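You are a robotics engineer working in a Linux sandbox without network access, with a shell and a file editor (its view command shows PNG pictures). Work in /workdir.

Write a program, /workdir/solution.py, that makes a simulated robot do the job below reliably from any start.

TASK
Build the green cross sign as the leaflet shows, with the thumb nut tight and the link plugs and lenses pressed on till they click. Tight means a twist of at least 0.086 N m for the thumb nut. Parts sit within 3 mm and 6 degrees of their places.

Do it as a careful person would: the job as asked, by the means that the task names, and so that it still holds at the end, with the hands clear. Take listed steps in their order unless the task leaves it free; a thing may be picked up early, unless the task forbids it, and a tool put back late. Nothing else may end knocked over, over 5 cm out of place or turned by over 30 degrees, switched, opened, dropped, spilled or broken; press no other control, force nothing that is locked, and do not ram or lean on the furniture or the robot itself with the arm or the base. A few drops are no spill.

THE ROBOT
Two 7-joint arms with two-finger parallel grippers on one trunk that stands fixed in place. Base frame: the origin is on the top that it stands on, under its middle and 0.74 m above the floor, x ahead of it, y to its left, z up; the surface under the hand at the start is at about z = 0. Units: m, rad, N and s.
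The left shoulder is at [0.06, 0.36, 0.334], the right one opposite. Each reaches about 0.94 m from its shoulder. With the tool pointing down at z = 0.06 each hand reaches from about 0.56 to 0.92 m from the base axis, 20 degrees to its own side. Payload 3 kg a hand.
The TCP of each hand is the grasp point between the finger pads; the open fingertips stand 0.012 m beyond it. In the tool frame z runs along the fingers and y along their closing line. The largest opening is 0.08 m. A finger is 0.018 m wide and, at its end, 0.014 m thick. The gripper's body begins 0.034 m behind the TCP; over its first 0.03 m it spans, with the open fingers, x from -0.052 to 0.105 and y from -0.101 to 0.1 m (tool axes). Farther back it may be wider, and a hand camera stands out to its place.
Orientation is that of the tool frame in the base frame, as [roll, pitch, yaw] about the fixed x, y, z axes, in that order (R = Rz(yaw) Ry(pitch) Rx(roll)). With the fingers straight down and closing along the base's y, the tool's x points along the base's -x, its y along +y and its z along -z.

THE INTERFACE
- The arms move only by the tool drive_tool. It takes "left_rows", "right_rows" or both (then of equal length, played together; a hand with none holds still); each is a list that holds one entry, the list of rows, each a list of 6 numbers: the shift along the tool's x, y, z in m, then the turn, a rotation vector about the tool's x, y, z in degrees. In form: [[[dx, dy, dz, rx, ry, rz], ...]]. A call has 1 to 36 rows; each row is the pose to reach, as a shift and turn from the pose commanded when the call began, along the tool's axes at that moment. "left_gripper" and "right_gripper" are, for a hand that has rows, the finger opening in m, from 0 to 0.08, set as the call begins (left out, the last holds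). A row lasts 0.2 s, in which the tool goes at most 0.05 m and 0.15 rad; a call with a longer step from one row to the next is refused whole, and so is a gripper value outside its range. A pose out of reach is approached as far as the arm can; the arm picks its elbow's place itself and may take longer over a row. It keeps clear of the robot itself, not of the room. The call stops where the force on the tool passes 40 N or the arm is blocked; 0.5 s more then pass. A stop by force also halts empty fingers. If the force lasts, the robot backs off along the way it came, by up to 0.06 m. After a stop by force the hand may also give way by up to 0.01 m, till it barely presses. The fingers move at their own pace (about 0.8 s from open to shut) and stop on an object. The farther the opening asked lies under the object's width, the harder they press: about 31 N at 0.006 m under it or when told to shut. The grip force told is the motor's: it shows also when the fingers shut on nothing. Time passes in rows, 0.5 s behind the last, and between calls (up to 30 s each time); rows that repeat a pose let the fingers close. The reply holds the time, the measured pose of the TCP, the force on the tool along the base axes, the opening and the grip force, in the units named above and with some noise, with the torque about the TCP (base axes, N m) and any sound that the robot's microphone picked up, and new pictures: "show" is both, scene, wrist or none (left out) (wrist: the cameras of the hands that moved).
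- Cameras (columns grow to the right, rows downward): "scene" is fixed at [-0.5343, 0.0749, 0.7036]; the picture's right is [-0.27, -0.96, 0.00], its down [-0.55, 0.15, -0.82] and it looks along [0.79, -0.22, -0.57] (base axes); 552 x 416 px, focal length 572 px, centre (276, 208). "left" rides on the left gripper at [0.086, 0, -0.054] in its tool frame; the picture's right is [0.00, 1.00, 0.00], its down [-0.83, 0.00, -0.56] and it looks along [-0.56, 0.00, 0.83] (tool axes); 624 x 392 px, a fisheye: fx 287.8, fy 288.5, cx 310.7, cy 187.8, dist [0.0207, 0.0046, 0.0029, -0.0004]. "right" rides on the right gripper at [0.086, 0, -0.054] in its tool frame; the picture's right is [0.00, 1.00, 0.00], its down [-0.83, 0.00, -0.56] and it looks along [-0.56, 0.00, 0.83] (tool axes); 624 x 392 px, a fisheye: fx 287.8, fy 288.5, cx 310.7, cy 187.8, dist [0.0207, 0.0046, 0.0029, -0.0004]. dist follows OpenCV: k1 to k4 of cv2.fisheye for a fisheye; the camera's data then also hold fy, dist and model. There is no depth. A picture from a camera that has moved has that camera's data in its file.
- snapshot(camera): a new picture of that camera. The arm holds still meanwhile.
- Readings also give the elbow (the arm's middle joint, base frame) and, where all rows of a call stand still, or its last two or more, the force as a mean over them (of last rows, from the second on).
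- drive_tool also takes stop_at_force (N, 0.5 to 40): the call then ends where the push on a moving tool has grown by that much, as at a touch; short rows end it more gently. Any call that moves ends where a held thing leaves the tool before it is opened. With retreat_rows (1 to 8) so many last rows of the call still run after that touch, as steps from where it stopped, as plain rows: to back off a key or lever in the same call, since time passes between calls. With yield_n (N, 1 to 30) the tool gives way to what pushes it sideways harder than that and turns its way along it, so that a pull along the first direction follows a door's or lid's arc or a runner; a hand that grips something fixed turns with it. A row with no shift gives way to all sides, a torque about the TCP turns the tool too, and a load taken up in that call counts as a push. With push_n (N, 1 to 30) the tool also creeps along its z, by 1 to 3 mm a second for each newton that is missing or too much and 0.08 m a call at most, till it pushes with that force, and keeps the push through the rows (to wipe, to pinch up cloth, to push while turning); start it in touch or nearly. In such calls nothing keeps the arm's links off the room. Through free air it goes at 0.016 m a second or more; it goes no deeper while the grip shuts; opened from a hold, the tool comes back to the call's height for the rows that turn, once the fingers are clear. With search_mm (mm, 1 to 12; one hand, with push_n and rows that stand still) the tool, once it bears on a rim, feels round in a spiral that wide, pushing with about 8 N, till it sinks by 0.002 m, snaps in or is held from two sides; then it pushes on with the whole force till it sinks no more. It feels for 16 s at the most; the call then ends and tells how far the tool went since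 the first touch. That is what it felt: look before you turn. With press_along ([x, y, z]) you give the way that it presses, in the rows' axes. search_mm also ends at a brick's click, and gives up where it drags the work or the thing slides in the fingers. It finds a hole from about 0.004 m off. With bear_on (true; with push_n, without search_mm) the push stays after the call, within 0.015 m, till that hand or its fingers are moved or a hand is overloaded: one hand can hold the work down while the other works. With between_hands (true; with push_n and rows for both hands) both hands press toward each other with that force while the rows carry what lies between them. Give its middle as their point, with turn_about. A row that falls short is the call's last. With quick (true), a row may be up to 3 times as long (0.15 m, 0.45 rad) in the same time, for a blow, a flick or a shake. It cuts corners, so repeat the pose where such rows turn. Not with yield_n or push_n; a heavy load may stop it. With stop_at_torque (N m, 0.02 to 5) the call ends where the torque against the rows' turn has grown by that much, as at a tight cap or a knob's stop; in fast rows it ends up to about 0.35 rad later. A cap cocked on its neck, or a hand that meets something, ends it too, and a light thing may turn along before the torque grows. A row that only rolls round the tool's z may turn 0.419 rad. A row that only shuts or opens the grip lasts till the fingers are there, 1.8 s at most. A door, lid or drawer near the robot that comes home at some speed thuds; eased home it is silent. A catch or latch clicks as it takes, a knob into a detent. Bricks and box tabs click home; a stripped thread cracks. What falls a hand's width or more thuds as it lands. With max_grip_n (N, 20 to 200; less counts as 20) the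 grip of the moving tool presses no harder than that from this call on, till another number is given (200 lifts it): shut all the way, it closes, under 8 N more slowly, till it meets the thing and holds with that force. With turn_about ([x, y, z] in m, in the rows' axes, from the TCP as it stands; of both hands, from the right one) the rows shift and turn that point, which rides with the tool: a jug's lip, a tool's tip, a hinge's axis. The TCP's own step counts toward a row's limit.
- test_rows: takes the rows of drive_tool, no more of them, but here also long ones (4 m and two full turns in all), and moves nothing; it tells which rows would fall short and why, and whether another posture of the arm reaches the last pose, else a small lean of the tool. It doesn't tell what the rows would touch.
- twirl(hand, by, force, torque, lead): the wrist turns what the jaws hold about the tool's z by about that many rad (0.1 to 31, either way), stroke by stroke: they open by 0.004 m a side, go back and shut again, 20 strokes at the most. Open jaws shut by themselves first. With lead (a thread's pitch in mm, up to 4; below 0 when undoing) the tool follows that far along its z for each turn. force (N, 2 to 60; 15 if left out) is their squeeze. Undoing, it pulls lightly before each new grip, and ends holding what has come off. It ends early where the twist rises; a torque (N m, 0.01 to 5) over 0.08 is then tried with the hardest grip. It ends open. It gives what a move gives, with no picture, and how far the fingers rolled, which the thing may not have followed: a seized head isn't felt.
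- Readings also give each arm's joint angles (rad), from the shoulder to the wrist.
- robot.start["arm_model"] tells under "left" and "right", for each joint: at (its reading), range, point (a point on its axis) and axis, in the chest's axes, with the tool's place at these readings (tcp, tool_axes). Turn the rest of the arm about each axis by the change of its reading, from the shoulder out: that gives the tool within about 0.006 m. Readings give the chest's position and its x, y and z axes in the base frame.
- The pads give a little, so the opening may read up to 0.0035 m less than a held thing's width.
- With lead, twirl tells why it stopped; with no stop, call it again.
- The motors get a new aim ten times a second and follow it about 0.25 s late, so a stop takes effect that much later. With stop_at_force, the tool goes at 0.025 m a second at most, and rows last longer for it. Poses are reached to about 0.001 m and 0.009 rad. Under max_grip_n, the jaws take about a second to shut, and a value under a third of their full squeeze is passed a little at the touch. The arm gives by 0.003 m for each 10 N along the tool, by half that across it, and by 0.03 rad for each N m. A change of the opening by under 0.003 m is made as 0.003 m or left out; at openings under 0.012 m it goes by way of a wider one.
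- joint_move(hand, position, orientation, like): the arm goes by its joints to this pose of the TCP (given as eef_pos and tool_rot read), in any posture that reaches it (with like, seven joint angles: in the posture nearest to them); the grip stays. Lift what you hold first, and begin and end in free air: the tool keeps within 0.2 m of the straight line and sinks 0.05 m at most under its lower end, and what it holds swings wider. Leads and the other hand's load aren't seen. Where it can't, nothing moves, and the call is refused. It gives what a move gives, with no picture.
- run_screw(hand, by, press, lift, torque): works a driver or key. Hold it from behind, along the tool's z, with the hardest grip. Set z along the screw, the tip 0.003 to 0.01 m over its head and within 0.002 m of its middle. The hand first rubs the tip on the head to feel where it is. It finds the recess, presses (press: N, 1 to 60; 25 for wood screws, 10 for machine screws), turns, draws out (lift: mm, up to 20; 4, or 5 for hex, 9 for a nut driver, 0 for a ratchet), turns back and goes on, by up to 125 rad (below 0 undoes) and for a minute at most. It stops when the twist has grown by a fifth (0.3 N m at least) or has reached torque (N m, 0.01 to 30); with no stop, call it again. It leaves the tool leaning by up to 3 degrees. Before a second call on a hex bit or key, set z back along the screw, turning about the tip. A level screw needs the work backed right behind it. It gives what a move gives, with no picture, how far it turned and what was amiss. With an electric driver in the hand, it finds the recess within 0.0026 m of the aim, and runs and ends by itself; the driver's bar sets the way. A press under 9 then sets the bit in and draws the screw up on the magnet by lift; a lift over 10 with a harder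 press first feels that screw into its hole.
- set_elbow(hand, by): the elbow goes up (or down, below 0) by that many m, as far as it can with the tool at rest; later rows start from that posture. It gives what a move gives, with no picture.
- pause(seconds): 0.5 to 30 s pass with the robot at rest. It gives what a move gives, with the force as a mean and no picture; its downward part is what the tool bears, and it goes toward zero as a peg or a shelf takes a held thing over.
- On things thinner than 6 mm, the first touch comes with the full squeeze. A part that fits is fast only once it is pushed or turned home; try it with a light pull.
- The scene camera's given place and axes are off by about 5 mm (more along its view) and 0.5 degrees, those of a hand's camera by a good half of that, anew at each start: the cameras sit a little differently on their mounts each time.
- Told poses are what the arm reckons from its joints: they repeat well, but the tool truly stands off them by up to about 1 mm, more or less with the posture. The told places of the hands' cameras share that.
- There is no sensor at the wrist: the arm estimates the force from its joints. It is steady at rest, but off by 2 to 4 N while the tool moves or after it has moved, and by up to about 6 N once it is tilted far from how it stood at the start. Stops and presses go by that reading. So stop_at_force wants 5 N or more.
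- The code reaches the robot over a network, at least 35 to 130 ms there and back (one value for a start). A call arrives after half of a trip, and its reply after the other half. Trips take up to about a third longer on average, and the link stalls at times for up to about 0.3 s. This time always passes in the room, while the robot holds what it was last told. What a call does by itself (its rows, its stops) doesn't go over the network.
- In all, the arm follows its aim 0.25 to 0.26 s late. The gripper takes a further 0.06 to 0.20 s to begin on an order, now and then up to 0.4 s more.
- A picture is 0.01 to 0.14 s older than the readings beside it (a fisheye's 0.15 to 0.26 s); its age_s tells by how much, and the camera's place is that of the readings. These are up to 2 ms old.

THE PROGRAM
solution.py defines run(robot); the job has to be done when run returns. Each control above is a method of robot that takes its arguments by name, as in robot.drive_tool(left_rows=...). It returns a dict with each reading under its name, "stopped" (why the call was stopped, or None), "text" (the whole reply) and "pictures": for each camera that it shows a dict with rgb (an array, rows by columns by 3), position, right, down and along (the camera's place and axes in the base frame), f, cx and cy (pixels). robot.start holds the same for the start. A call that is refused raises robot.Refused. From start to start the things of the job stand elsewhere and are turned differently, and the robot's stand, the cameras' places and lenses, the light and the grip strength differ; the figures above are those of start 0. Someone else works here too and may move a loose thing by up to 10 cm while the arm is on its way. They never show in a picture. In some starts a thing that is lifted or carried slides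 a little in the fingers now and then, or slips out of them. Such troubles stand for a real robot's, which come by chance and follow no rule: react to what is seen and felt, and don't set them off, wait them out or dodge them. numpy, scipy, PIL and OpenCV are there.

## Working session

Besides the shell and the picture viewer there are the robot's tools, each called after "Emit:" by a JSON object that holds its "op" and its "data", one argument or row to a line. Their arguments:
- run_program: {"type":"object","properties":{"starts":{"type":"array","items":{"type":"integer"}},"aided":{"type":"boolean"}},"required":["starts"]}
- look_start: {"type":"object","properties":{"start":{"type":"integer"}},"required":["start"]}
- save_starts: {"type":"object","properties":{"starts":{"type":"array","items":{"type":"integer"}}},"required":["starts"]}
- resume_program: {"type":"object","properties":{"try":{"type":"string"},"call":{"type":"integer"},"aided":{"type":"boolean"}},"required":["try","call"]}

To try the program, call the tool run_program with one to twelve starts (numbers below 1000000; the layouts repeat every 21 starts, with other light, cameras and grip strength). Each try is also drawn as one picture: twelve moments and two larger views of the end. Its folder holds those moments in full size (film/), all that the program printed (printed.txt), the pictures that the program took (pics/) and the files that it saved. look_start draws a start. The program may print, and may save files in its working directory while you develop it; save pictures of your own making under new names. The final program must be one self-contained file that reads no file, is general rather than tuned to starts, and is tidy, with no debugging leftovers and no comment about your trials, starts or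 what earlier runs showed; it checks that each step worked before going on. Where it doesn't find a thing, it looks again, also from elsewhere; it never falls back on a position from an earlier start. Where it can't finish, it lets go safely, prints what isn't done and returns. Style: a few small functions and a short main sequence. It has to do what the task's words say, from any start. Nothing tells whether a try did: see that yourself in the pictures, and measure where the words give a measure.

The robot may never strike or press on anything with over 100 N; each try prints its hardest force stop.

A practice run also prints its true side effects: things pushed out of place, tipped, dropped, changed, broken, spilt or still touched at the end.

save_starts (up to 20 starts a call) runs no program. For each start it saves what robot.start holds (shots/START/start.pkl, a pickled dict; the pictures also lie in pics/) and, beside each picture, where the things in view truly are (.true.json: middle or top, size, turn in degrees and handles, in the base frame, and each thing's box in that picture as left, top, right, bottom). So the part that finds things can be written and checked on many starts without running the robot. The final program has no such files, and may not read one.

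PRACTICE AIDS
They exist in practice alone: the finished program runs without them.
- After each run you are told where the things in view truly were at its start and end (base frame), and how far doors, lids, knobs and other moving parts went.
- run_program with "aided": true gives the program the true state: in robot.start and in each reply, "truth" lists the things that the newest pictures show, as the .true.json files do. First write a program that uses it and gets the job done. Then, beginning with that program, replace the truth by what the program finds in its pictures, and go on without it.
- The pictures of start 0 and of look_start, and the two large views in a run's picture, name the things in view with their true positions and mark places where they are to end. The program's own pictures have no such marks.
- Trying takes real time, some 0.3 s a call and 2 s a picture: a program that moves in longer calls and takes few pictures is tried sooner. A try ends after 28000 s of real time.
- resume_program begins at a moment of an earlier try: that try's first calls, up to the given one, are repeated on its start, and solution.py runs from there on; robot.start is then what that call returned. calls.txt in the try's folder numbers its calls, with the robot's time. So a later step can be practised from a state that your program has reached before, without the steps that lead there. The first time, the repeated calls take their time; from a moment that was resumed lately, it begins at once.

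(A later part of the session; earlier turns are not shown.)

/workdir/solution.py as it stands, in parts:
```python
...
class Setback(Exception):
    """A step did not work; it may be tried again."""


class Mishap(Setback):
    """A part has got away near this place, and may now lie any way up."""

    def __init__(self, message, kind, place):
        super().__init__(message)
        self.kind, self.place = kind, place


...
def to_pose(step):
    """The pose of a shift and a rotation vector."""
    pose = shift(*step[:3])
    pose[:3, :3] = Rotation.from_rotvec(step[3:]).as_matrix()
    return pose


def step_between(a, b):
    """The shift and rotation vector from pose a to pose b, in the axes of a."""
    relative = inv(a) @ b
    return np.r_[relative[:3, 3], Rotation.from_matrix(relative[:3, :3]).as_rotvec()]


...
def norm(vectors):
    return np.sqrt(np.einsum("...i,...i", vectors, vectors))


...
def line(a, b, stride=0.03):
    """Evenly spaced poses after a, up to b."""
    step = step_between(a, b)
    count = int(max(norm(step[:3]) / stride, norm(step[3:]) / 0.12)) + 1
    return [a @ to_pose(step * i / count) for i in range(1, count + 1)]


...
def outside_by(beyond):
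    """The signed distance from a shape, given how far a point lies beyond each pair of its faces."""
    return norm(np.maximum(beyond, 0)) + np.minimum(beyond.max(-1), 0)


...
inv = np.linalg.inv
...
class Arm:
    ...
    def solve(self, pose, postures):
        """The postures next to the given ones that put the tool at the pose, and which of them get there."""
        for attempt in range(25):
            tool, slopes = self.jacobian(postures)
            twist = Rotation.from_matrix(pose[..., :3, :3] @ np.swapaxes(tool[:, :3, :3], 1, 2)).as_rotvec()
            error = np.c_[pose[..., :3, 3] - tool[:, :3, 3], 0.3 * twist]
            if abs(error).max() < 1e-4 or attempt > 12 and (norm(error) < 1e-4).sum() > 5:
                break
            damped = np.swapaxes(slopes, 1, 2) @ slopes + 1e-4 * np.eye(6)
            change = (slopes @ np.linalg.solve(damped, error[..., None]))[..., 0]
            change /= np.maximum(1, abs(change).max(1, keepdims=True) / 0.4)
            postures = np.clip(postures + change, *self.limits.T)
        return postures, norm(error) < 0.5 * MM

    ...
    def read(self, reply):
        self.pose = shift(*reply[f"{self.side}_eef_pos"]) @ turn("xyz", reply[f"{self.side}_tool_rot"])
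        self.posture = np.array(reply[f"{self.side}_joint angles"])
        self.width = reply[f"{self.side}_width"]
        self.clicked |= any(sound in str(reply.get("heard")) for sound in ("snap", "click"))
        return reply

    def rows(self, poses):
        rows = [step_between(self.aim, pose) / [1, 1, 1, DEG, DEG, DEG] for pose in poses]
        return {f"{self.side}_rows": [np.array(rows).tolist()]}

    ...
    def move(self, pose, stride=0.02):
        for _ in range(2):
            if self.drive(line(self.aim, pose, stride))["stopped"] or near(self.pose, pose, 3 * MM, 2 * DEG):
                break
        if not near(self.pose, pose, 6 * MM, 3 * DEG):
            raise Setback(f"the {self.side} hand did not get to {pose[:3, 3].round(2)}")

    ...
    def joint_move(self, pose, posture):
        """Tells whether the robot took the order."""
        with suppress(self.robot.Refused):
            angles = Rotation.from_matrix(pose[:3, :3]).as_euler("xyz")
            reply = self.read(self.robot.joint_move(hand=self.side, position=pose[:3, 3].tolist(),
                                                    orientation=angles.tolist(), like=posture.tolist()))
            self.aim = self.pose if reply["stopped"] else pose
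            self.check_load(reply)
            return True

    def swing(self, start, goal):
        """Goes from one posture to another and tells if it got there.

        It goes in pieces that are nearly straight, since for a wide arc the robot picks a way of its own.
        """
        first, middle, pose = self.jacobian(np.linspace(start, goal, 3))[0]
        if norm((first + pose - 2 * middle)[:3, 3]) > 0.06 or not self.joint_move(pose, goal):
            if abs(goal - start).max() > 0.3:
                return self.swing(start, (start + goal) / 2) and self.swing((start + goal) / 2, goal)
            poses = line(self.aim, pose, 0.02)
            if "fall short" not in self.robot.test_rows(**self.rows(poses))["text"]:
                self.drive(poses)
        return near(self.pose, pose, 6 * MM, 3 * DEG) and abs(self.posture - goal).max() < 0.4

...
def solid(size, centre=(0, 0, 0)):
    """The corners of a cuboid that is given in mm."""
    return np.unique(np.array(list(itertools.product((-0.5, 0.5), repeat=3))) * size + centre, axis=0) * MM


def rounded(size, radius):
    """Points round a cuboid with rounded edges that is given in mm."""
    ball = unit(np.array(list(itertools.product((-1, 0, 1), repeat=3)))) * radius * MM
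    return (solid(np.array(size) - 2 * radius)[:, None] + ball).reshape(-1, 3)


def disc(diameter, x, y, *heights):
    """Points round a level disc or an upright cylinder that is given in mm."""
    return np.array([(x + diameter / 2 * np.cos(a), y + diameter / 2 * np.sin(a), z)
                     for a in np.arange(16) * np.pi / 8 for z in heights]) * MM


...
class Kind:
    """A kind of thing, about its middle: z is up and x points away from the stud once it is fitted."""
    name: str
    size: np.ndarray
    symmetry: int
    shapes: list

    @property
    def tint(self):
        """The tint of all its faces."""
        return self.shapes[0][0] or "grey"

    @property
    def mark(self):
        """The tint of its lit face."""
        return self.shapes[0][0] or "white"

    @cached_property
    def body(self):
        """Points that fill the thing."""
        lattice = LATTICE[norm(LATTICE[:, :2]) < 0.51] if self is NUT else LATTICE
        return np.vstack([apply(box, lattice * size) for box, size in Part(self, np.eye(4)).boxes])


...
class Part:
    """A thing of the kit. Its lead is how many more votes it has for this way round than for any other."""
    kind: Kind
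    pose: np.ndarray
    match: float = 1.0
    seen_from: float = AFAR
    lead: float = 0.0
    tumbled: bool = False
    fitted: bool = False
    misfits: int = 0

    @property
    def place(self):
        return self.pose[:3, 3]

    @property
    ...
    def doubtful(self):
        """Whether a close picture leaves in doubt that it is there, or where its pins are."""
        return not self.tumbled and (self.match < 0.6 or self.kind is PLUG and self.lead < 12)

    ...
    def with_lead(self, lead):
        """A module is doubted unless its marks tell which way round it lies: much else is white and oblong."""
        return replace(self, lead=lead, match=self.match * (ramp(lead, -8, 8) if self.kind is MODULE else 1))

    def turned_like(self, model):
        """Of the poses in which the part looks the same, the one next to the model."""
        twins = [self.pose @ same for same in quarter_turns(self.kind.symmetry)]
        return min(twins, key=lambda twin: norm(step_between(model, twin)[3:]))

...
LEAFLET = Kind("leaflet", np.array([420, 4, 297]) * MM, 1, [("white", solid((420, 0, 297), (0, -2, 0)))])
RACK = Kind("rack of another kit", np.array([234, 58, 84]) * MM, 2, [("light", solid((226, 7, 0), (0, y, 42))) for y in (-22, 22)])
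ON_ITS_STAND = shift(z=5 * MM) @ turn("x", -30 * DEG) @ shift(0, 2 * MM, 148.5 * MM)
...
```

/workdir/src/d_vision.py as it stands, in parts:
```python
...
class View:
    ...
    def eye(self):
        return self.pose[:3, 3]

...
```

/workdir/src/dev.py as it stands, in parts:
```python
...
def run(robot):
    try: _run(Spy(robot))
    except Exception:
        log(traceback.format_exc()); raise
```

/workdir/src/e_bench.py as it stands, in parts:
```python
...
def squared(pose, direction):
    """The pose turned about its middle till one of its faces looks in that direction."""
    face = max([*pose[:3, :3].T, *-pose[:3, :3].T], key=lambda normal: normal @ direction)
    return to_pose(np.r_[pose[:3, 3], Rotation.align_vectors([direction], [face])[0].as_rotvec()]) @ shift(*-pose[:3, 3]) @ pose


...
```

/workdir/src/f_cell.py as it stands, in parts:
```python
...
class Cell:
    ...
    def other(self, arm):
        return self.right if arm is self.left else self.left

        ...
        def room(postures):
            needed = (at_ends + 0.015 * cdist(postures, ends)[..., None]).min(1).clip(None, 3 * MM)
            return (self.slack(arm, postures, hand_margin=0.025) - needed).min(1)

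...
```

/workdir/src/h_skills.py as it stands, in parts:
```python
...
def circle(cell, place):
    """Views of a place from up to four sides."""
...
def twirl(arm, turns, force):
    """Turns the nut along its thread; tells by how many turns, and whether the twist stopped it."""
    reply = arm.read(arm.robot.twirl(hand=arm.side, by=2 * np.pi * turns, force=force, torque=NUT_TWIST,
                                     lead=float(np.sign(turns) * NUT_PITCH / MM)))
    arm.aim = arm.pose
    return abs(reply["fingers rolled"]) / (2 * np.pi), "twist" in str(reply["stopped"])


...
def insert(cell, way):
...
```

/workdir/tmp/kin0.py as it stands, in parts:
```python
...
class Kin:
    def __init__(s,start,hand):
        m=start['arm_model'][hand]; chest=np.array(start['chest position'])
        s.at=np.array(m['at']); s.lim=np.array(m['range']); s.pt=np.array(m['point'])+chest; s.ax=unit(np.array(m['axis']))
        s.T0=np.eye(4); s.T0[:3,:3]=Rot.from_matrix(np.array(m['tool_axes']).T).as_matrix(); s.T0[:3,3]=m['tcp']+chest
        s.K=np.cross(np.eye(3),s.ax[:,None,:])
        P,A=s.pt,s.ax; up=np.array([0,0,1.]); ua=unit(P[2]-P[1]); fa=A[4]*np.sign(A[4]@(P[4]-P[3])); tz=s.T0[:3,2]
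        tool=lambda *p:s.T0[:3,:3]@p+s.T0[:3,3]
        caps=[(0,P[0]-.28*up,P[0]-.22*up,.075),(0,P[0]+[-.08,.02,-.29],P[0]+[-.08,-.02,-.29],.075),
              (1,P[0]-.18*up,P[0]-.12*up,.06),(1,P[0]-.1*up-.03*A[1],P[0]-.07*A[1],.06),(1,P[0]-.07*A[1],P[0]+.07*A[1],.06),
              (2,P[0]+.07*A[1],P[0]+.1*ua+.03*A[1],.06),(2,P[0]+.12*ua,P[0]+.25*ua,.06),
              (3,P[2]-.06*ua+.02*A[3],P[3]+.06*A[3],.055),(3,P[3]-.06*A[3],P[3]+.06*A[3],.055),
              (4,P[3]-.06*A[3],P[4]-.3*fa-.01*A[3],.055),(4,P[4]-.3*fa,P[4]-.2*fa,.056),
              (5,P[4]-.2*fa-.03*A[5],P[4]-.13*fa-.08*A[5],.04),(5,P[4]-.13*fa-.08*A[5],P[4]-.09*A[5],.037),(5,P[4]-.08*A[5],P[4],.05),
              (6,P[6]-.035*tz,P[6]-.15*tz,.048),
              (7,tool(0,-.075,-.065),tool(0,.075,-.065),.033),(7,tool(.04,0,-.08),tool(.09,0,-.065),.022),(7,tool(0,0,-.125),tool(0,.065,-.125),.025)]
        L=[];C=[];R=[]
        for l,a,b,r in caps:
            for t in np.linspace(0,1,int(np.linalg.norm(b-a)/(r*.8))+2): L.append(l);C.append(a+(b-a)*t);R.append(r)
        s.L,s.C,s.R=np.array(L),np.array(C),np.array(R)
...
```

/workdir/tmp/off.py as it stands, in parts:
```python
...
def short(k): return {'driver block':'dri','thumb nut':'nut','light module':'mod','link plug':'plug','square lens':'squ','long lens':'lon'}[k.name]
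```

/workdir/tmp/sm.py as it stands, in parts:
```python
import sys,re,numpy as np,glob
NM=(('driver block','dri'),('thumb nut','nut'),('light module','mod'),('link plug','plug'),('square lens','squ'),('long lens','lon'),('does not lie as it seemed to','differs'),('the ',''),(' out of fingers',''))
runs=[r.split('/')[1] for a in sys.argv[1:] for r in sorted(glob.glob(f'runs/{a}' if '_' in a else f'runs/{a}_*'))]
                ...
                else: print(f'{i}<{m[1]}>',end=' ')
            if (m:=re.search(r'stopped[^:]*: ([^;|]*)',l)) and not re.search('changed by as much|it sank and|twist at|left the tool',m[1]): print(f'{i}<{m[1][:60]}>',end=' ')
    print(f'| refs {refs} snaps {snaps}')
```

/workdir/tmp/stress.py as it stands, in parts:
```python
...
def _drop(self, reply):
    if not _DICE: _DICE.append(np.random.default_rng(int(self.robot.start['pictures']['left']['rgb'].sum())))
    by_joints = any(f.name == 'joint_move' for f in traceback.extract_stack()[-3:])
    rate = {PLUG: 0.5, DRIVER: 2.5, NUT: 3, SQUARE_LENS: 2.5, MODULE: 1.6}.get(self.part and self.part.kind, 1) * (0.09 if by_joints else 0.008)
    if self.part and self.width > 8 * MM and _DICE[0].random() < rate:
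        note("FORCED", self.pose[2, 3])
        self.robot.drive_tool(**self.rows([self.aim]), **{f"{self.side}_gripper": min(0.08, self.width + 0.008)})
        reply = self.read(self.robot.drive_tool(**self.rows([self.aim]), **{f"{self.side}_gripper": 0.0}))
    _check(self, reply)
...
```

```bash
cd /workdir && cat tmp/fz.py; echo -----; cat tmp/fz2.py; echo ----; cat tmp/x.py; ls -la runs/041_start105 | head -20
```

```text
from lay import *
def gaps(c,p):
    pts=np.insert(apply(p.pose,p.kind.body[::3]),3,0,1); b=c.bench
    return (min(gap_to_box(pts,x).min() for q in b.parts if q is not p for x in q.boxes), min(gap_to_box(pts,x).min() for x in b.fixtures), gap_to_balls(pts,c.trunk).min())
if __name__=='__main__':
    G={}
    for s in range(20):
        c=layout(s)
        for p in c.bench.parts:
            if p.place[2]<.017 or p.kind is not PLUG: G.setdefault(short(p.kind),[]).append(gaps(c,p))
    for k,g in G.items(): print(k,len(g),[mm(np.percentile(x,[0,5,20])) for x in np.transpose(g)])
-----
from fz import *
REAL=np.array([p.place[:2] for s in range(20) if s!=18 for p in layout(s).bench.parts])
def fuzz(n):
    s=[x for x in range(20) if x!=18][n%19]; c=layout(s); R=np.random.default_rng(n)
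    for _ in range(6):
        for p in c.bench.parts:
            if p.kind is PLUG and p.place[2]>.017: continue
            old=p.pose; p.pose=shift(*(p.place+np.r_[R.normal(0,.03,2),0]))@turn('z',R.uniform(0,6.28))@shift(*-p.place)@old
            if norm(REAL-p.place[:2]).min()>.02 or (np.array(gaps(c,p))<[.017,.005,.012]).any(): p.pose=old
    return c
def one(n): return trial(n,fuzz(n))
if __name__=='__main__':
    from multiprocessing import Pool
    for r in Pool(2).imap(one,range(int(sys.argv[1]),int(sys.argv[2]))): print(r,flush=True)
----
from off import *
D=pics('041_start106'); c=cell_for(106)
d=[d for d in D if d['n']==737][0]; restore(c,d); a=c.left
for ghost in 1,0:
  if not ghost: c.bench.parts=[p for p in c.bench.parts if p.fitted]
  for flip in 0,1:
    P=Planner(c,a.part,0); t=time.time(); w=P.laying(a,a.grip@turn('z',np.pi*flip),1)
    print(ghost,flip,w and (mm(w.path[-1][:3,3]),w.cost),round(time.time()-t,1))
seat=c.bench.free_seats(a.part)[0]; print(mm(seat[:3,3]))
for cost,tool,op in grasps(LONG_LENS,np.eye(4),TO_FIT):
    if cost==0: print([(arm.side,(w:=P.fitting(arm,inv(tool))) and round(w.cost,1)) for arm in c.arms])
spots = [(0.088, 0.088, 6 * MM)] + [(0.215, side, -6 * MM) for side in (0, -0.08, 0.08)]
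for s in [c.bench.base @ q @ shift(*spot) for spot in spots for q in quarter_turns()]:
    print(mm(s[:3,3]),[(w:=P.taking(s@e@shift(z=.021))) and round(w.cost) for e in quarter_turns(8)],round(min(gap_to_box(np.r_[s[:3,3],norm(LONG_LENS.size)/2][None],b)[0] for b in c.bench.boxes()[1:]),3))
total 38600
drwxr-xr-x   4 agent agent    4096 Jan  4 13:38 .
drwxr-xr-x 174 agent agent    4096 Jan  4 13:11 ..
-rw-r--r--   1 agent agent   17645 Jan  1  1970 calls.txt
drwxr-xr-x   2 agent agent    4096 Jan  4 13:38 film
-rw-r--r--   1 agent agent 1647197 Jan  1  1970 film.png
-rw-r--r--   1 agent agent  201550 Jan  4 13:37 log.txt
drwxr-xr-x   2 agent agent   12288 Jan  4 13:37 pics
-rw-r--r--   1 agent agent 9642732 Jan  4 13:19 pics00.pkl
-rw-r--r--   1 agent agent 6633457 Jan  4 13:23 pics01.pkl
-rw-r--r--   1 agent agent 5820067 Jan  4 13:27 pics02.pkl
-rw-r--r--   1 agent agent 5819409 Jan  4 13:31 pics03.pkl
-rw-r--r--   1 agent agent 7067933 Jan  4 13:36 pics04.pkl
-rw-r--r--   1 agent agent 1102022 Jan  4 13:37 pics05.pkl
-rw-r--r--   1 agent agent       0 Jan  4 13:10 printed.txt
-rw-r--r--   1 agent agent   91950 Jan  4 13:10 solution.py
-rw-r--r--   1 agent agent 1410916 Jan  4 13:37 trace.pkl
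```

```bash
cd /workdir && cat tmp/lay.py; cat > tmp/replay.py <<'EOF'
"""python3 tmp/replay.py FILE RUN... : feeds the recorded replies to FILE and compares its orders with the recorded ones."""
import sys,pickle,glob,time,importlib.util,warnings,traceback
import numpy as np,cv2
def load(f):
    out=[]
    with open(f,'rb') as h:
        while True:
            try: out.append(pickle.load(h))
            except EOFError: return out
class Differs(BaseException): pass
class Replay:
    class Refused(Exception): pass
    def __init__(s,run):
        s.T=load(f'/workdir/runs/{run}/trace.pkl'); s.start=s.T[0][2]; s.n=0; s.worst=0
        s.P={d['n']:d for f in sorted(glob.glob(f'/workdir/runs/{run}/pics*.pkl')) for d in load(f)}
    def __getattr__(s,name):
        def f(**kw):
            s.n+=1
            if s.n>=len(s.T): raise Differs(f'extra call {name}')
            n0,kw0,r=s.T[s.n]
            if n0!=name or set(kw)!=set(kw0): raise Differs(f'call {s.n}: {name} {list(kw)} vs {n0} {list(kw0)}')
            for k,v in kw.items():
                if isinstance(v,str): ok=v==kw0[k]
                else:
                    ok=np.shape(v)==np.shape(kw0[k]) and (e:=abs(np.array(v,float)-kw0[k]).max())<1e-5
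                    if ok: s.worst=max(s.worst,e)
                if not ok: raise Differs(f'call {s.n}: {name} {k} {np.ravel(v)[-7:]} vs {np.ravel(kw0[k])[-7:]}')
            if 'refused' in r: raise s.Refused(r['refused'])
            r=dict(r)
            if s.n in s.P: d=s.P[s.n]; r['pictures']={d['cam']:{**d['pic'],'rgb':cv2.imdecode(d['pic']['rgb'],1)}}
            return r
        return f
def one(run):
    spec=importlib.util.spec_from_file_location('sol',sys.argv[1]); m=importlib.util.module_from_spec(spec); sys.modules['sol']=m; spec.loader.exec_module(m)
    R=Replay(run); t=time.time()
    with warnings.catch_warnings(record=True) as W:
        warnings.simplefilter('default')
        try: m.run(R); out='same' if R.n==len(R.T)-1 else f'ends early at {R.n}'
        except Differs as e: out=f'DIFFERS {e} in '+' '.join(f.name for f in traceback.extract_tb(e.__traceback__)[1:-1])
        except Exception: out=traceback.format_exc()
    return f'{run} {out} worst {R.worst:.1e} {time.time()-t:.0f}s '+' | '.join({f'{w.lineno}:{str(w.message)[:50]}' for w in W})
if __name__=='__main__':
    from multiprocessing import Pool
    for r in Pool(2,maxtasksperchild=1).imap(one,sys.argv[2:]): print(r,flush=True)
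EOF
cat src/[a-z]_*.py | grep -v '^ *note(' > tmp/fin_041.py; OMP_NUM_THREADS=1 timeout 560 python3 tmp/replay.py tmp/fin_041.py 041_start105 041_start107
```

```text
from off import *
from truth import truth
import os
def layout(s):
    T={(x['name'],tuple(x['centre'])):x for x in truth(s)}
    if os.path.exists(f'runs/011_start{s}'):
        T={(x['name'],tuple(x['centre'])):x for d in load(f'runs/011_start{s}/pics.pkl') for x in d['truth']}
    c=cell_for(s); b=c.bench; N={k.name:k for k in KIT}
    b.base=shift(.358,-.1725,.006)@turn('z',45*DEG); M=np.eye(4)
    if s==18: nb=shift(.3307,-.2752,.006); M=nb@inv(b.base); b.base=nb
    leaf=M@shift(.551,.021)@turn('z',-45*DEG); b.block=M@shift(.174,.082,.006)@turn('z',-45*DEG)
    for x in T.values():
        P=shift(*x['centre'])@turn('z',x['yaw']*DEG)
        if x['name']=='sign leaflet': leaf=shift(z=-x['centre'][2])@P
        if x['name']=='plug block': b.block=P
        if x['name'] in N:
            k=N[x['name']]
            if k is PLUG: P=P@turn('x',x['tilt']*DEG)@shift(z=.0045); P[2,3]=.006 if x['tilt'] else .018
            b.parts.append(Part(k,P))
    b.leaflet=leaf@shift(y=-.0965)@ON_ITS_STAND
    b.rack=M@shift(.6235,-.4315,.042)@turn('z',-135*DEG); b.list_fixtures()
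    for a in c.arms: a.posture=c.rests[a]; a.pose=a.aim=PARKING[a.side]
    return c

def trial(s,c=None):
    c=c or layout(s); b=c.bench; out=[]; t0=time.time()
    for k,n in KIT.items():
        seats=[b.base@q@shift(SEATS[k][0]*MM,0,SEATS[k][1]*MM) for q in quarter_turns()[:n]]
        while seats:
            L=b.loose(k)
            if not L: b.parts+=[Part(k,x,fitted=True) for x in seats]; break
            t=time.time()
            for len_,step in itertools.product((0,MM,2*MM),(Planner.taking,Planner.freeing)):
                if r:=cheapest((step(Planner(c,p,len_),p.pose) for p in L),3): break
            p=r.part if r else L[0]; P=Planner(c,p,MM)
            if not r: out.append(f'**FAIL {k.name} {mm(p.place[:2])} {yaw(p.pose)}**'); pose=seats[0]
            else:
                g=inv(r.path[-1])@p.pose; f=P.finishing(r.arm,g); how='' if isinstance(f,Reach) else 'p' if f else 'S'
                out.append(f'{k.name[:3]}:{r.arm.side[0].upper()}{how}{r.cost:.0f}'+'!'*round(len_/MM)+(f'({time.time()-t:.0f}s)' if time.time()-t>8 else ''))
                pose=f.path[-1]@g if how=='' else seats[0]
            i=np.argmin([norm(x[:3,3]-pose[:3,3]) for x in seats]); p.pose=seats.pop(i); p.fitted=True
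    return f'{s} {time.time()-t0:.0f}s '+' '.join(o for o in out if '!' in o or '*' in o or '(' in o)
if __name__=='__main__':
    from multiprocessing import Pool
    for r in Pool(2).imap(trial,[int(a) for a in sys.argv[1:]] or range(20)): print(r,flush=True)
041_start105 same worst 0.0e+00 135s 
041_start107 same worst 0.0e+00 117s 
```

```bash
cd /workdir && cat > src/a_geom.py <<'EOF'
"""Builds the green cross sign: driver block, thumb nut, light modules, link plugs and lenses, in that order.

The hand cameras first survey the table. Each part is then looked at closely, picked up, tipped over or handed
over where it has to be, and fitted. It counts as fitted once it has clicked, its twist is reached, or a picture
shows it in its seat. A part that has slipped or been moved is searched for and taken again.

Lengths are in m and angles in rad, unless said otherwise. A pose is a 4 x 4 matrix in the base frame, a posture
holds the joint angles of an arm, and a grip is the pose of a part in the frame of the tool that holds it.
Bodies are made of balls (x, y, z, radius) and boxes (pose, size).
"""
from collections import namedtuple
from contextlib import contextmanager, suppress
from dataclasses import dataclass, replace
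from functools import cached_property
from itertools import chain, islice, product

import cv2
import numpy as np
from numpy.linalg import inv
from scipy import ndimage
from scipy.sparse.csgraph import dijkstra
from scipy.spatial.distance import cdist
from scipy.spatial.transform import Rotation

MM = 0.001
DEG = np.pi / 180


class Setback(Exception):
    """A step did not work; it may be tried again."""


class Mishap(Setback):
    """A part has got away near this place, and may now lie any way up."""

    def __init__(self, message, kind, place):
        super().__init__(message)
        self.kind, self.place = kind, place


# ---------------------------------------------------------------- geometry

def shift(x=0.0, y=0.0, z=0.0):
    pose = np.eye(4)
    pose[:3, 3] = x, y, z
    return pose


def turn(axes, angles):
    pose = np.eye(4)
    pose[:3, :3] = Rotation.from_euler(axes, angles).as_matrix()
    return pose


def even_turns(count):
    """So many turns about z, evenly spread over the circle."""
    return [turn("z", 2 * np.pi * i / count) for i in range(count)]


def to_pose(step):
    """The pose of a shift and a rotation vector."""
    pose = shift(*step[:3])
    pose[:3, :3] = Rotation.from_rotvec(step[3:]).as_matrix()
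    return pose


def step_between(a, b):
    """The shift and rotation vector from pose a to pose b, in the axes of a."""
    relative = inv(a) @ b
    return np.r_[relative[:3, 3], Rotation.from_matrix(relative[:3, :3]).as_rotvec()]


def near(a, b, distance, angle):
    step = step_between(a, b)
    return norm(step[:3]) < distance and norm(step[3:]) < angle


def centred(pose):
    """The turn of the pose alone."""
    return shift(*-pose[:3, 3]) @ pose


def squared(pose, direction):
    """The pose turned about its middle till one of its faces looks in that direction."""
    face = max([*pose[:3, :3].T, *-pose[:3, :3].T], key=lambda normal: normal @ direction)
    squaring = Rotation.align_vectors([direction], [face])[0].as_rotvec()
    return to_pose(np.r_[pose[:3, 3], squaring]) @ shift(*-pose[:3, 3]) @ pose


def line(a, b, stride):
    """Evenly spaced poses after a, up to b."""
    step = step_between(a, b)
    count = int(max(norm(step[:3]) / stride, norm(step[3:]) / 0.12)) + 1
    return [a @ to_pose(step * i / count) for i in range(1, count + 1)]


def apply(pose, points):
    return points @ np.swapaxes(pose[..., :3, :3], -1, -2) + pose[..., None, :3, 3]


def norm(vectors):
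    return np.sqrt(np.einsum("...i,...i", vectors, vectors))


def unit(vectors):
    return vectors / (norm(vectors)[..., None] + 1e-12)


def ramp(values, low, high):
    """Goes from 0 at low to 1 at high."""
    return np.clip((values - low) / (high - low), 0, 1)


def as_balls(points, radius=0.0):
    return np.insert(np.reshape(points, (-1, 3)), 3, radius, axis=1)


def rod(a, b, radius):
    """Balls that fill a capsule."""
    a, b = np.array(a, float), np.array(b, float)
    return as_balls(np.linspace(a, b, int(np.ceil(norm(b - a) / radius * 1.2)) + 1), radius)


def moved(pose, balls):
    centres = apply(pose, balls[:, :3])
    return np.concatenate([centres, np.broadcast_to(balls[:, 3:], centres.shape[:-1] + (1,))], -1)


def gap_to_balls(balls, others):
    batches = np.array_split(balls.reshape(-1, 4), balls.size // 4000 + 1)
    gaps = [(cdist(batch[:, :3], others[:, :3]) - others[:, 3]).min(1) - batch[:, 3] for batch in batches]
    return np.concatenate(gaps).reshape(balls.shape[:-1])


def outside_by(beyond):
    """The signed distance from a shape, given how far a point lies beyond each pair of its faces."""
    return norm(np.maximum(beyond, 0)) + np.minimum(beyond.max(-1), 0)


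def gap_to_box(balls, box):
    pose, size = box
    return outside_by(abs(apply(inv(pose), balls[..., :3])) - np.asarray(size) / 2) - balls[..., 3]


SAME, DOWN = np.eye(4), turn("y", np.pi)
QUARTERS, EIGHTHS = even_turns(4), even_turns(8)
CUBE_TURNS = [to_pose(np.r_[0, 0, 0, vector]).round() for vector in Rotation.create_group("O").as_rotvec()]
EOF
cat > src/b_arm.py <<'EOF'


# ---------------------------------------------------------------- the robot

MAST = np.vstack([rod((0, 0, 0.015), (0, 0, 0.03), 0.05),
                  rod((-0.15, -0.05, 0.72), (-0.15, 0.05, 0.72), 0.07),
                  *[rod((-0.006, y, 0.1), (-0.138, y, 0.7), 0.026) for y in (-0.012, 0.012)],
                  *[rod((-0.08, y, 0.098), (0.058, y, 0.098), 0.018) for y in (-0.015, 0.015)]])
PALM = np.vstack([rod((0, -0.072, -0.069), (0, 0.072, -0.069), 0.033),
                  *[rod((x, -0.087, -0.048), (x, 0.087, -0.048), 0.015) for x in (-0.006, 0.006)],
                  rod((0, -0.065, -0.125), (0, 0.065, -0.125), 0.026),
                  rod((-0.033, 0, -0.07), (-0.033, 0, -0.06), 0.024),
                  rod((0.04, 0, -0.085), (0.093, 0, -0.069), 0.021)])
FINGER = np.vstack([*[rod((-0.006, y, z), (0.006, y, z), 0.0035)
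                      for y, z in product((0.0035, 0.011), (0.0085, 0.003, -0.003))],
                    *[rod((-0.005, y, z), (0.005, y, z), 0.0065)
                      for y, z in ((0.009, -0.009), (0.015, -0.016), (0.021, -0.023), (0.021, -0.031))],
                    list(product((-0.008, 0.008), (0.001, 0.013), (0.011, 0.003), [0.001]))])
TURN_WEIGHT = 0.3


def hand_balls(opening):
    finger = FINGER + [0, opening / 2, 0, 0]
    return np.vstack([PALM, finger, finger * [1, -1, 1, 1]])


class Linkage:
    """The kinematics and the body of one arm. The methods work on many postures at once."""

    def __init__(self, model, chest):
        self.zero, self.limits = np.array(model["at"]), np.array(model["range"])
        self.points, self.axes = model["point"] + chest, unit(np.array(model["axis"]))
        self.tool = shift(*(model["tcp"] + chest))
        self.tool[:3, :3] = Rotation.from_matrix(np.transpose(model["tool_axes"])).as_matrix()
        self.shapes = [np.vstack([rod(*capsule) for capsule in link]) for link in self.capsules()]

    def capsules(self):
        """The ends and radii of the capsules round the foot and each of the six links before the hand."""
        shoulder, _, upper, elbow, wrist, _, flange = self.points
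        up, rise, out = np.array([0, 0, 1.0]), unit(upper - shoulder), self.tool[:3, 2]
        fore = self.axes[4] * np.sign(self.axes[4] @ (wrist - elbow))
        a2, a4, a6 = self.axes[1::2]
        return [[(shoulder - 0.32 * up, shoulder - 0.32 * up - [0.08, 0, 0], 0.075),
                 (shoulder - [0, -0.078, 0.33], shoulder - [0.13, -0.055, 0.33], 0.019),
                 (shoulder - [0, 0.078, 0.33], shoulder - [0.13, 0.055, 0.33], 0.019),
                 (shoulder - 0.26 * up, shoulder - 0.27 * up - [0.06, 0, 0], 0.069),
                 (shoulder - 0.22 * up, shoulder - 0.14 * up, 0.06)],
                [(shoulder - 0.1 * up - 0.03 * a2, shoulder - 0.07 * a2, 0.06),
                 (shoulder - 0.03 * a2, shoulder + 0.03 * a2, 0.06)],
                [(shoulder + 0.07 * a2, shoulder + 0.1 * rise + 0.03 * a2, 0.06),
                 (shoulder + 0.14 * rise, shoulder + 0.23 * rise, 0.06)],
                [(upper - 0.06 * rise + 0.02 * a4, elbow + 0.06 * a4, 0.055),
                 (elbow - 0.02 * a4, elbow + 0.02 * a4, 0.055)],
                [(elbow - 0.06 * a4, wrist - 0.3 * fore - 0.01 * a4, 0.055),
                 (wrist - 0.27 * fore, wrist - 0.21 * fore, 0.056)],
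                [(wrist - 0.2 * fore - 0.03 * a6, wrist - 0.13 * fore - 0.08 * a6, 0.04),
                 (wrist - 0.1 * fore - 0.085 * a6, wrist - 0.09 * a6, 0.037),
                 (wrist - 0.08 * a6, wrist, 0.05)],
                [(flange - 0.035 * out, flange - 0.15 * out, 0.048)]]

    def links(self, postures):
        """How the foot and each link have moved from the posture of the arm model."""
        turns = Rotation.from_rotvec(((postures - self.zero)[..., None] * self.axes).reshape(-1, 3))
        turns = turns.as_matrix().reshape(-1, 7, 3, 3)
        frames = np.tile(SAME, (len(turns), 8, 1, 1))
        frames[:, 1:, :3, :3] = turns
        frames[:, 1:, :3, 3] = self.points - (turns @ self.points[..., None])[..., 0]
        for i in range(1, 8):
            frames[:, i] = frames[:, i - 1] @ frames[:, i]
        return frames

    def tool_poses(self, postures):
        return self.links(postures)[:, 7] @ self.tool

    def balls(self, postures, hand):
        """The balls of the foot, of each link and of this hand."""
        frames = self.links(postures)
        return [moved(frames[:, i], shape) for i, shape in enumerate(self.shapes + [moved(self.tool, hand)])]

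    def jacobian(self, postures):
        """The tool's poses, and how each joint shifts and turns the tool there."""
        frames = self.links(postures)
        tool = frames[:, 7] @ self.tool
        axes = (frames[:, 1:, :3, :3] @ self.axes[..., None])[..., 0]
        points = (frames[:, 1:, :3, :3] @ self.points[..., None])[..., 0] + frames[:, 1:, :3, 3]
        return tool, np.concatenate([np.cross(axes, tool[:, None, :3, 3] - points), TURN_WEIGHT * axes], 2)

    def solve(self, pose, postures):
        """The postures next to the given ones that put the tool at the pose, and which of them get there."""
        for attempt in range(25):
            tool, slopes = self.jacobian(postures)
            twist = Rotation.from_matrix(pose[..., :3, :3] @ np.swapaxes(tool[:, :3, :3], 1, 2)).as_rotvec()
            error = np.c_[pose[..., :3, 3] - tool[:, :3, 3], TURN_WEIGHT * twist]
            if abs(error).max() < 1e-4 or (attempt > 12 and (norm(error) < 1e-4).sum() > 5):
                break
            damped = np.swapaxes(slopes, 1, 2) @ slopes + 1e-4 * np.eye(6)
            change = (slopes @ np.linalg.solve(damped, error[..., None]))[..., 0]
            change /= np.maximum(1, abs(change).max(1, keepdims=True) / 0.4)
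            postures = np.clip(postures + change, *self.limits.T)
        return postures, norm(error) < 0.5 * MM

    def posture_next_to(self, posture, pose):
        return self.solve(pose, np.array([posture]))[0][0]

    def seed(self, pose, swing=0.0, roll=0.0, spin=-0.8):
        """A rough posture for the pose with this swing of the elbow, roll of the forearm and spin of the hand."""
        way = pose[:3, 3] - 0.2 * pose[:3, 2] - self.points[0]
        return [np.arctan2(way[1], way[0]) * self.axes[0, 2] + swing, 0.4, -swing, 2.3, roll, 0.7, spin]

    def courses(self, poses):
        """The ways to follow the poses clear of joint limits and dead points: postures and strains by way and pose."""
        variants = product((-1.3, -0.6, 0, 0.6, 1.3), (-1.5, 0, 1.5), (-2.7, -0.8, 1.1))
        postures = np.array([self.seed(poses[-1], *variant) for variant in variants])
        courses, strains = np.zeros((len(postures), len(poses), 7)), np.zeros((len(postures), len(poses)))
        for i in reversed(range(len(poses))):
            postures, reached = self.solve(poses[i], postures)
            to_limit = np.minimum(postures - self.limits[:, 0], self.limits[:, 1] - postures).min(1)
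            agility = np.linalg.svd(self.jacobian(postures)[1], compute_uv=False)[:, -1]
            courses[:, i] = postures
            strains[:, i] = np.clip([(0.25 - to_limit) / 0.1, (0.09 - agility) / 0.02], 0, None).sum(0)
            strains[:, i] += 0.5 * abs(postures[:, 2]) + 0.2 * abs(postures[:, 4])
            keep = reached & (agility > 0.03) & (to_limit > (0.06 if i else 0.115))
            postures, courses, strains = postures[keep], courses[keep], strains[keep]
            if not keep.any():
                break
        return courses, strains


class Arm(Linkage):
    """One arm with its controls, its latest readings, the pose that it was last sent to and the part that it holds."""

    def __init__(self, robot, side):
        super().__init__(robot.start["arm_model"][side], np.array(robot.start["chest position"]))
        self.robot, self.side = robot, side
        self.mount, self.part, self.grip, self.clicked = SAME, None, None, False
        self.read(robot.start)
        self.aim = self.pose

    @property
    def hand(self):
        """The balls of the hand and of what it holds."""
        load = [moved(self.grip, self.part.kind.balls)] if self.part else []
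        return np.vstack([hand_balls(self.width), *load])

    def is_at(self, pose):
        return near(self.pose, pose, 6 * MM, 3 * DEG)

    def read(self, reply):
        self.pose = shift(*reply[f"{self.side}_eef_pos"]) @ turn("xyz", reply[f"{self.side}_tool_rot"])
        self.posture = np.array(reply[f"{self.side}_joint angles"])
        self.width = reply[f"{self.side}_width"]
        self.clicked |= any(sound in str(reply.get("heard")) for sound in ("snap", "click"))
        return reply

    def check_load(self, reply):
        if self.part and (self.width < 8 * MM or "left the tool" in str(reply["stopped"])):
            kind = self.part.kind
            self.release(self.width + 0.01)
            raise Mishap(f"a {kind.name} slipped out of the fingers", kind, self.pose[:3, 3])

    def rows(self, poses):
        rows = [step_between(self.aim, pose) / [1, 1, 1, DEG, DEG, DEG] for pose in poses]
        return {f"{self.side}_rows": [np.array(rows).tolist()]}

    def drive(self, poses, **options):
        reply = self.read(self.robot.drive_tool(**self.rows(poses), **options))
        on_course = norm(self.pose[:3, 3] - poses[-1][:3, 3]) < 2 * MM
        self.aim = poses[-1] if on_course and not reply["stopped"] and "push_n" not in options else self.pose
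        self.check_load(reply)
        return reply

    def set_fingers(self, opening):
        self.drive([self.aim], **{f"{self.side}_gripper": float(np.clip(opening, 0, 0.08))})

    def release(self, opening):
        self.part = None
        self.set_fingers(opening)

    def move(self, pose, stride=0.02):
        """Goes straight to the pose."""
        for _ in range(2):
            if self.drive(line(self.aim, pose, stride))["stopped"] or near(self.pose, pose, 3 * MM, 2 * DEG):
                break
        if not self.is_at(pose):
            raise Setback(f"the {self.side} hand did not get to {pose[:3, 3].round(2)}")

    def ease_to(self, pose, stride, force=7):
        """Goes gently toward the pose till it pushes with that force, and tells how far it stays short."""
        poses = line(self.aim, pose, stride)
        for first in range(0, len(poses), 36):
            if self.drive(poses[first:first + 36], stop_at_force=force)["stopped"]:
                break
        return norm(self.pose[:3, 3] - pose[:3, 3])

    def press_down(self, force):
        self.ease_to(shift(z=-0.028) @ self.aim, 0.8 * MM, force)

    def twirl(self, turns, pitch, force, torque):
        """Turns a nut along its thread; tells by how many turns, and whether the twist stopped it."""
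        reply = self.read(self.robot.twirl(hand=self.side, by=2 * np.pi * turns, force=force, torque=torque,
                                           lead=float(np.sign(turns) * pitch / MM)))
        self.aim = self.pose
        return abs(reply["fingers rolled"]) / (2 * np.pi), "twist" in str(reply["stopped"])

    def joint_move(self, pose, posture):
        """Tells whether the robot took the order."""
        angles = Rotation.from_matrix(pose[:3, :3]).as_euler("xyz")
        try:
            reply = self.read(self.robot.joint_move(hand=self.side, position=pose[:3, 3].tolist(),
                                                    orientation=angles.tolist(), like=posture.tolist()))
        except self.robot.Refused:
            return False
        self.aim = self.pose if reply["stopped"] else pose
        self.check_load(reply)
        return True

    def swing(self, start, goal):
        """Goes from one posture to another and tells if it got there.

        It goes in pieces that are nearly straight, since for a wide arc the robot picks a way of its own.
        """
        first, middle, last = self.tool_poses(np.linspace(start, goal, 3))
        if norm((first + last - 2 * middle)[:3, 3]) > 0.06 or not self.joint_move(last, goal):
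            if abs(goal - start).max() > 0.3:
                return self.swing(start, (start + goal) / 2) and self.swing((start + goal) / 2, goal)
            poses = line(self.aim, last, 0.02)
            if "fall short" not in self.robot.test_rows(**self.rows(poses))["text"]:
                self.drive(poses)
        return self.is_at(last) and abs(self.posture - goal).max() < 0.4
EOF
cat > src/c_things.py <<'EOF'


# ---------------------------------------------------------------- the things

AFAR = 0.6
LATTICE = np.stack(np.meshgrid(*[np.linspace(-0.5, 0.5, 15)] * 3), -1).reshape(-1, 3)


def solid(size, centre=(0, 0, 0)):
    """The corners of a cuboid that is given in mm."""
    return np.unique(np.array(list(product((-0.5, 0.5), repeat=3))) * size + centre, axis=0) * MM


def rounded(size, radius):
    """Points round a cuboid with rounded edges that is given in mm."""
    ball = unit(np.array(list(product((-1, 0, 1), repeat=3)))) * radius * MM
    return (solid(np.array(size) - 2 * radius)[:, None] + ball).reshape(-1, 3)


def disc(diameter, x, y, *heights):
    """Points round a level disc or an upright cylinder that is given in mm."""
    return np.array([(x + diameter / 2 * np.cos(angle), y + diameter / 2 * np.sin(angle), z)
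                     for angle in np.arange(16) * np.pi / 8 for z in heights]) * MM


def fourfold(tint, points):
    return [(tint, apply(quarter, points)) for quarter in QUARTERS]


def driver_face(z):
    return [(None, solid((40, 40, 0), (0, 0, z))), ("dark", disc(6.8, 0, 0, z)),
            *fourfold("dark", disc(4.6, 13.5, 13.5, z))]


def lens_body(length):
    return [("green", np.vstack([solid((length, 54, 39.5), (0, 0, -1.25)), solid((length - 5, 49, 0), (0, 0, 21))])),
            ("dark", solid((length - 4, 50, 0), (0, 0, -21))), (None, solid((length - 4, 50, 0), (0, 0, 18)))]


@dataclass(eq=False)
class Kind:
    """A kind of thing, about its middle: z is up and x points away from the stud once it is fitted.

    symmetry: in how many turns about z it looks the same.
    shapes: the convex shapes that make its looks, the whole first, each with its tint (None for any).
    seat: how far from the stud and how high over the middle of the board it sits, in mm.
    flips: how often it has to be tipped over before it can be fitted, if it lies on its end, side or back.
    """
    name: str
    size: np.ndarray
    symmetry: int
    shapes: list
    seat: tuple = None
    flips: tuple = None

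    @property
    def tint(self):
        """The tint of all its faces."""
        return self.shapes[0][0] or "grey"

    @property
    def top_tint(self):
        """The tint of its lit face."""
        return self.shapes[0][0] or "white"

    @cached_property
    def body(self):
        """Points that fill the thing."""
        lattice = LATTICE[norm(LATTICE[:, :2]) < 0.51] if self is NUT else LATTICE
        return np.vstack([apply(pose, lattice * size) for pose, size in Part(self, SAME).boxes])

    @cached_property
    def balls(self):
        radius = self.size[2] / 2
        x, y, _ = self.size / 2 - radius * 0.8
        return np.vstack([rod((-x, side, 0), (x, side, 0), radius) for side in (-y, y)])

    @cached_property
    def twins(self):
        """The quarter turns after which the thing looks the same."""
        return even_turns(min(self.symmetry, 4))

    @cached_property
    def ways_to_lie(self):
        """The different turns in which the thing takes up the same room."""
        ways = []
        for way in CUBE_TURNS:
            known = any(np.allclose(way @ twin, other) for twin in self.twins for other in ways)
            if np.allclose(abs(way[:3, :3]) @ self.size, self.size, atol=2.5 * MM) and not known:
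                ways.append(way)
        return ways

    def height(self, pose):
        return abs(pose[2, :3]) @ self.size

    def resting(self, way):
        """Its pose when it lies on the ground in this way."""
        return shift(z=self.height(way) / 2) @ way

    def flips_left(self, pose):
        upright = pose[2, 2] >= abs(pose[2, :2]).max()
        return 0 if upright else self.flips[abs(pose[2, :3]).argmax()]


@dataclass(eq=False)
class Part:
    """A thing of the kit.

    match: how well the pictures bear it out, from 0 to 1; seen_from: from how far.
    lead: how many more votes it has for this way round than for any other.
    tumbled: it is known to be there, but need not lie as the kit is laid out.
    misfits: how often it has been brought to its seat.
    """
    kind: Kind
    pose: np.ndarray
    match: float = 1.0
    seen_from: float = AFAR
    lead: float = 0.0
    tumbled: bool = False
    fitted: bool = False
    misfits: int = 0

    @property
    def place(self):
        return self.pose[:3, 3]

    @property
    def credit(self):
        return 2 * self.fitted + self.tumbled + self.match

    @property
    def doubtful(self):
        """Whether a close picture leaves in doubt that it is there, or where its pins are."""
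        return not self.tumbled and (self.match < 0.6 or (self.kind is PLUG and self.lead < 12))

    @property
    def box(self):
        return self.pose, self.kind.size

    @property
    def boxes(self):
        pins = (-14 * MM, 14 * MM) if self.kind is PLUG else ()
        return [self.box] + [(self.pose @ shift(x, 0, -9.5 * MM), (4 * MM, 4 * MM, 9 * MM)) for x in pins]

    def fix_in(self, seat):
        self.pose, self.fitted = seat, True

    def with_lead(self, lead):
        """A module is doubted unless its marks tell which way round it lies: much else is white and oblong."""
        return replace(self, lead=lead, match=self.match * (ramp(lead, -8, 8) if self.kind is MODULE else 1))

    def turned_like(self, model):
        """Of the poses in which the part looks the same, the one next to the model."""
        twins = [self.pose @ twin for twin in even_turns(self.kind.symmetry)]
        return min(twins, key=lambda twin: norm(step_between(model, twin)[3:]))

    def lies_at(self, pose):
        return near(self.turned_like(pose), pose, 8 * MM, 15 * DEG)


DRIVER = Kind("driver block", np.array([40, 40, 12]) * MM, symmetry=4, seat=(0, 22), flips=(1, 1, 2), shapes=[
    ("black", solid((40, 40, 12))), *fourfold("brass", disc(8.4, 14.5, 0, 6)), *driver_face(-6), *driver_face(6)])
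NUT = Kind("thumb nut", np.array([16, 16, 14]) * MM, symmetry=72, seat=(0, 35), flips=(1, 1, 2), shapes=[
    ("brass", disc(16, 0, 0, -7, 7)), *[("dark", disc(6.4, 0, 0, z)) for z in (-7, 7)]])
MODULE = Kind("light module", np.array([70, 26, 12]) * MM, symmetry=1, seat=(70.5, 22), flips=(2, 1, 2), shapes=[
    (None, solid((70, 26, 12))), *[(None, solid((70, 26, 0), (0, 0, z))) for z in (-6, 6)],
    ("red", disc(10.4, -28, 0, 6.3)), *[("dark", disc(5.6, x, 0, z)) for x in (-11, 27) for z in (-6, 6)],
    *[("yellow", disc(9, x, y, 6.3)) for x in (-0.5, 16.3) for y in (-6.2, 6.2)]])
PLUG = Kind("link plug", np.array([37, 12, 10]) * MM, symmetry=2, seat=(29, 34), flips=(1, 0, 1), shapes=[
    ("red", rounded((37, 12, 10), 0.8)),
    *[(None, np.vstack([disc(3.8, x, 0, -6, -11), disc(2, x, 0, -13.3)])) for x in (-14, 14)]])
SQUARE_LENS = Kind("square lens", np.array([54, 54, 42]) * MM, symmetry=4, seat=(0, 32), flips=(1, 1, 2), shapes=[
    *lens_body(54), *fourfold("gap", solid((0, 18, 31), (-27, 0, -5.5)))])
LONG_LENS = Kind("long lens", np.array([84, 54, 42]) * MM, symmetry=1, seat=(70.5, 32), flips=(1, 2, 2), shapes=[
    *lens_body(84), ("gap", solid((0, 18, 31), (-42, 0, -5.5)))])
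BOARD = Kind("base", np.array([270, 270, 12]) * MM, symmetry=4, shapes=[
    ("grey", solid((232, 62, 4), (0, 0, 8))), ("grey", solid((62, 232, 4), (0, 0, 8))),
    *fourfold("dark", disc(8, 114.5, 114.5, 6.3))])
PLUG_BLOCK = Kind("plug block", np.array([52, 144, 12]) * MM, symmetry=2, shapes=[
    ("wood", solid((52, 144, 12))), *[("dark", disc(5.6, x, y, 6)) for x in (-14, 14) for y in (-54, -18, 18, 54)]])
LEAFLET = Kind("leaflet", np.array([420, 4, 297]) * MM, symmetry=1, shapes=[
    ("white", solid((420, 0, 297), (0, -2, 0)))])
RACK = Kind("rack of another kit", np.array([234, 58, 84]) * MM, symmetry=2, shapes=[
    ("light", solid((226, 7, 0), (0, y, 42))) for y in (-22, 22)])

KIT = {DRIVER: 1, NUT: 1, MODULE: 4, PLUG: 4, SQUARE_LENS: 1, LONG_LENS: 4}
CLICKING = PLUG, SQUARE_LENS, LONG_LENS
NUT_PITCH, NUT_TWIST = 1 * MM, 0.13
ON_ITS_STAND = shift(z=5 * MM) @ turn("x", -30 * DEG) @ shift(0, 2 * MM, 148.5 * MM)
EOF
```

```text
(no output)
```

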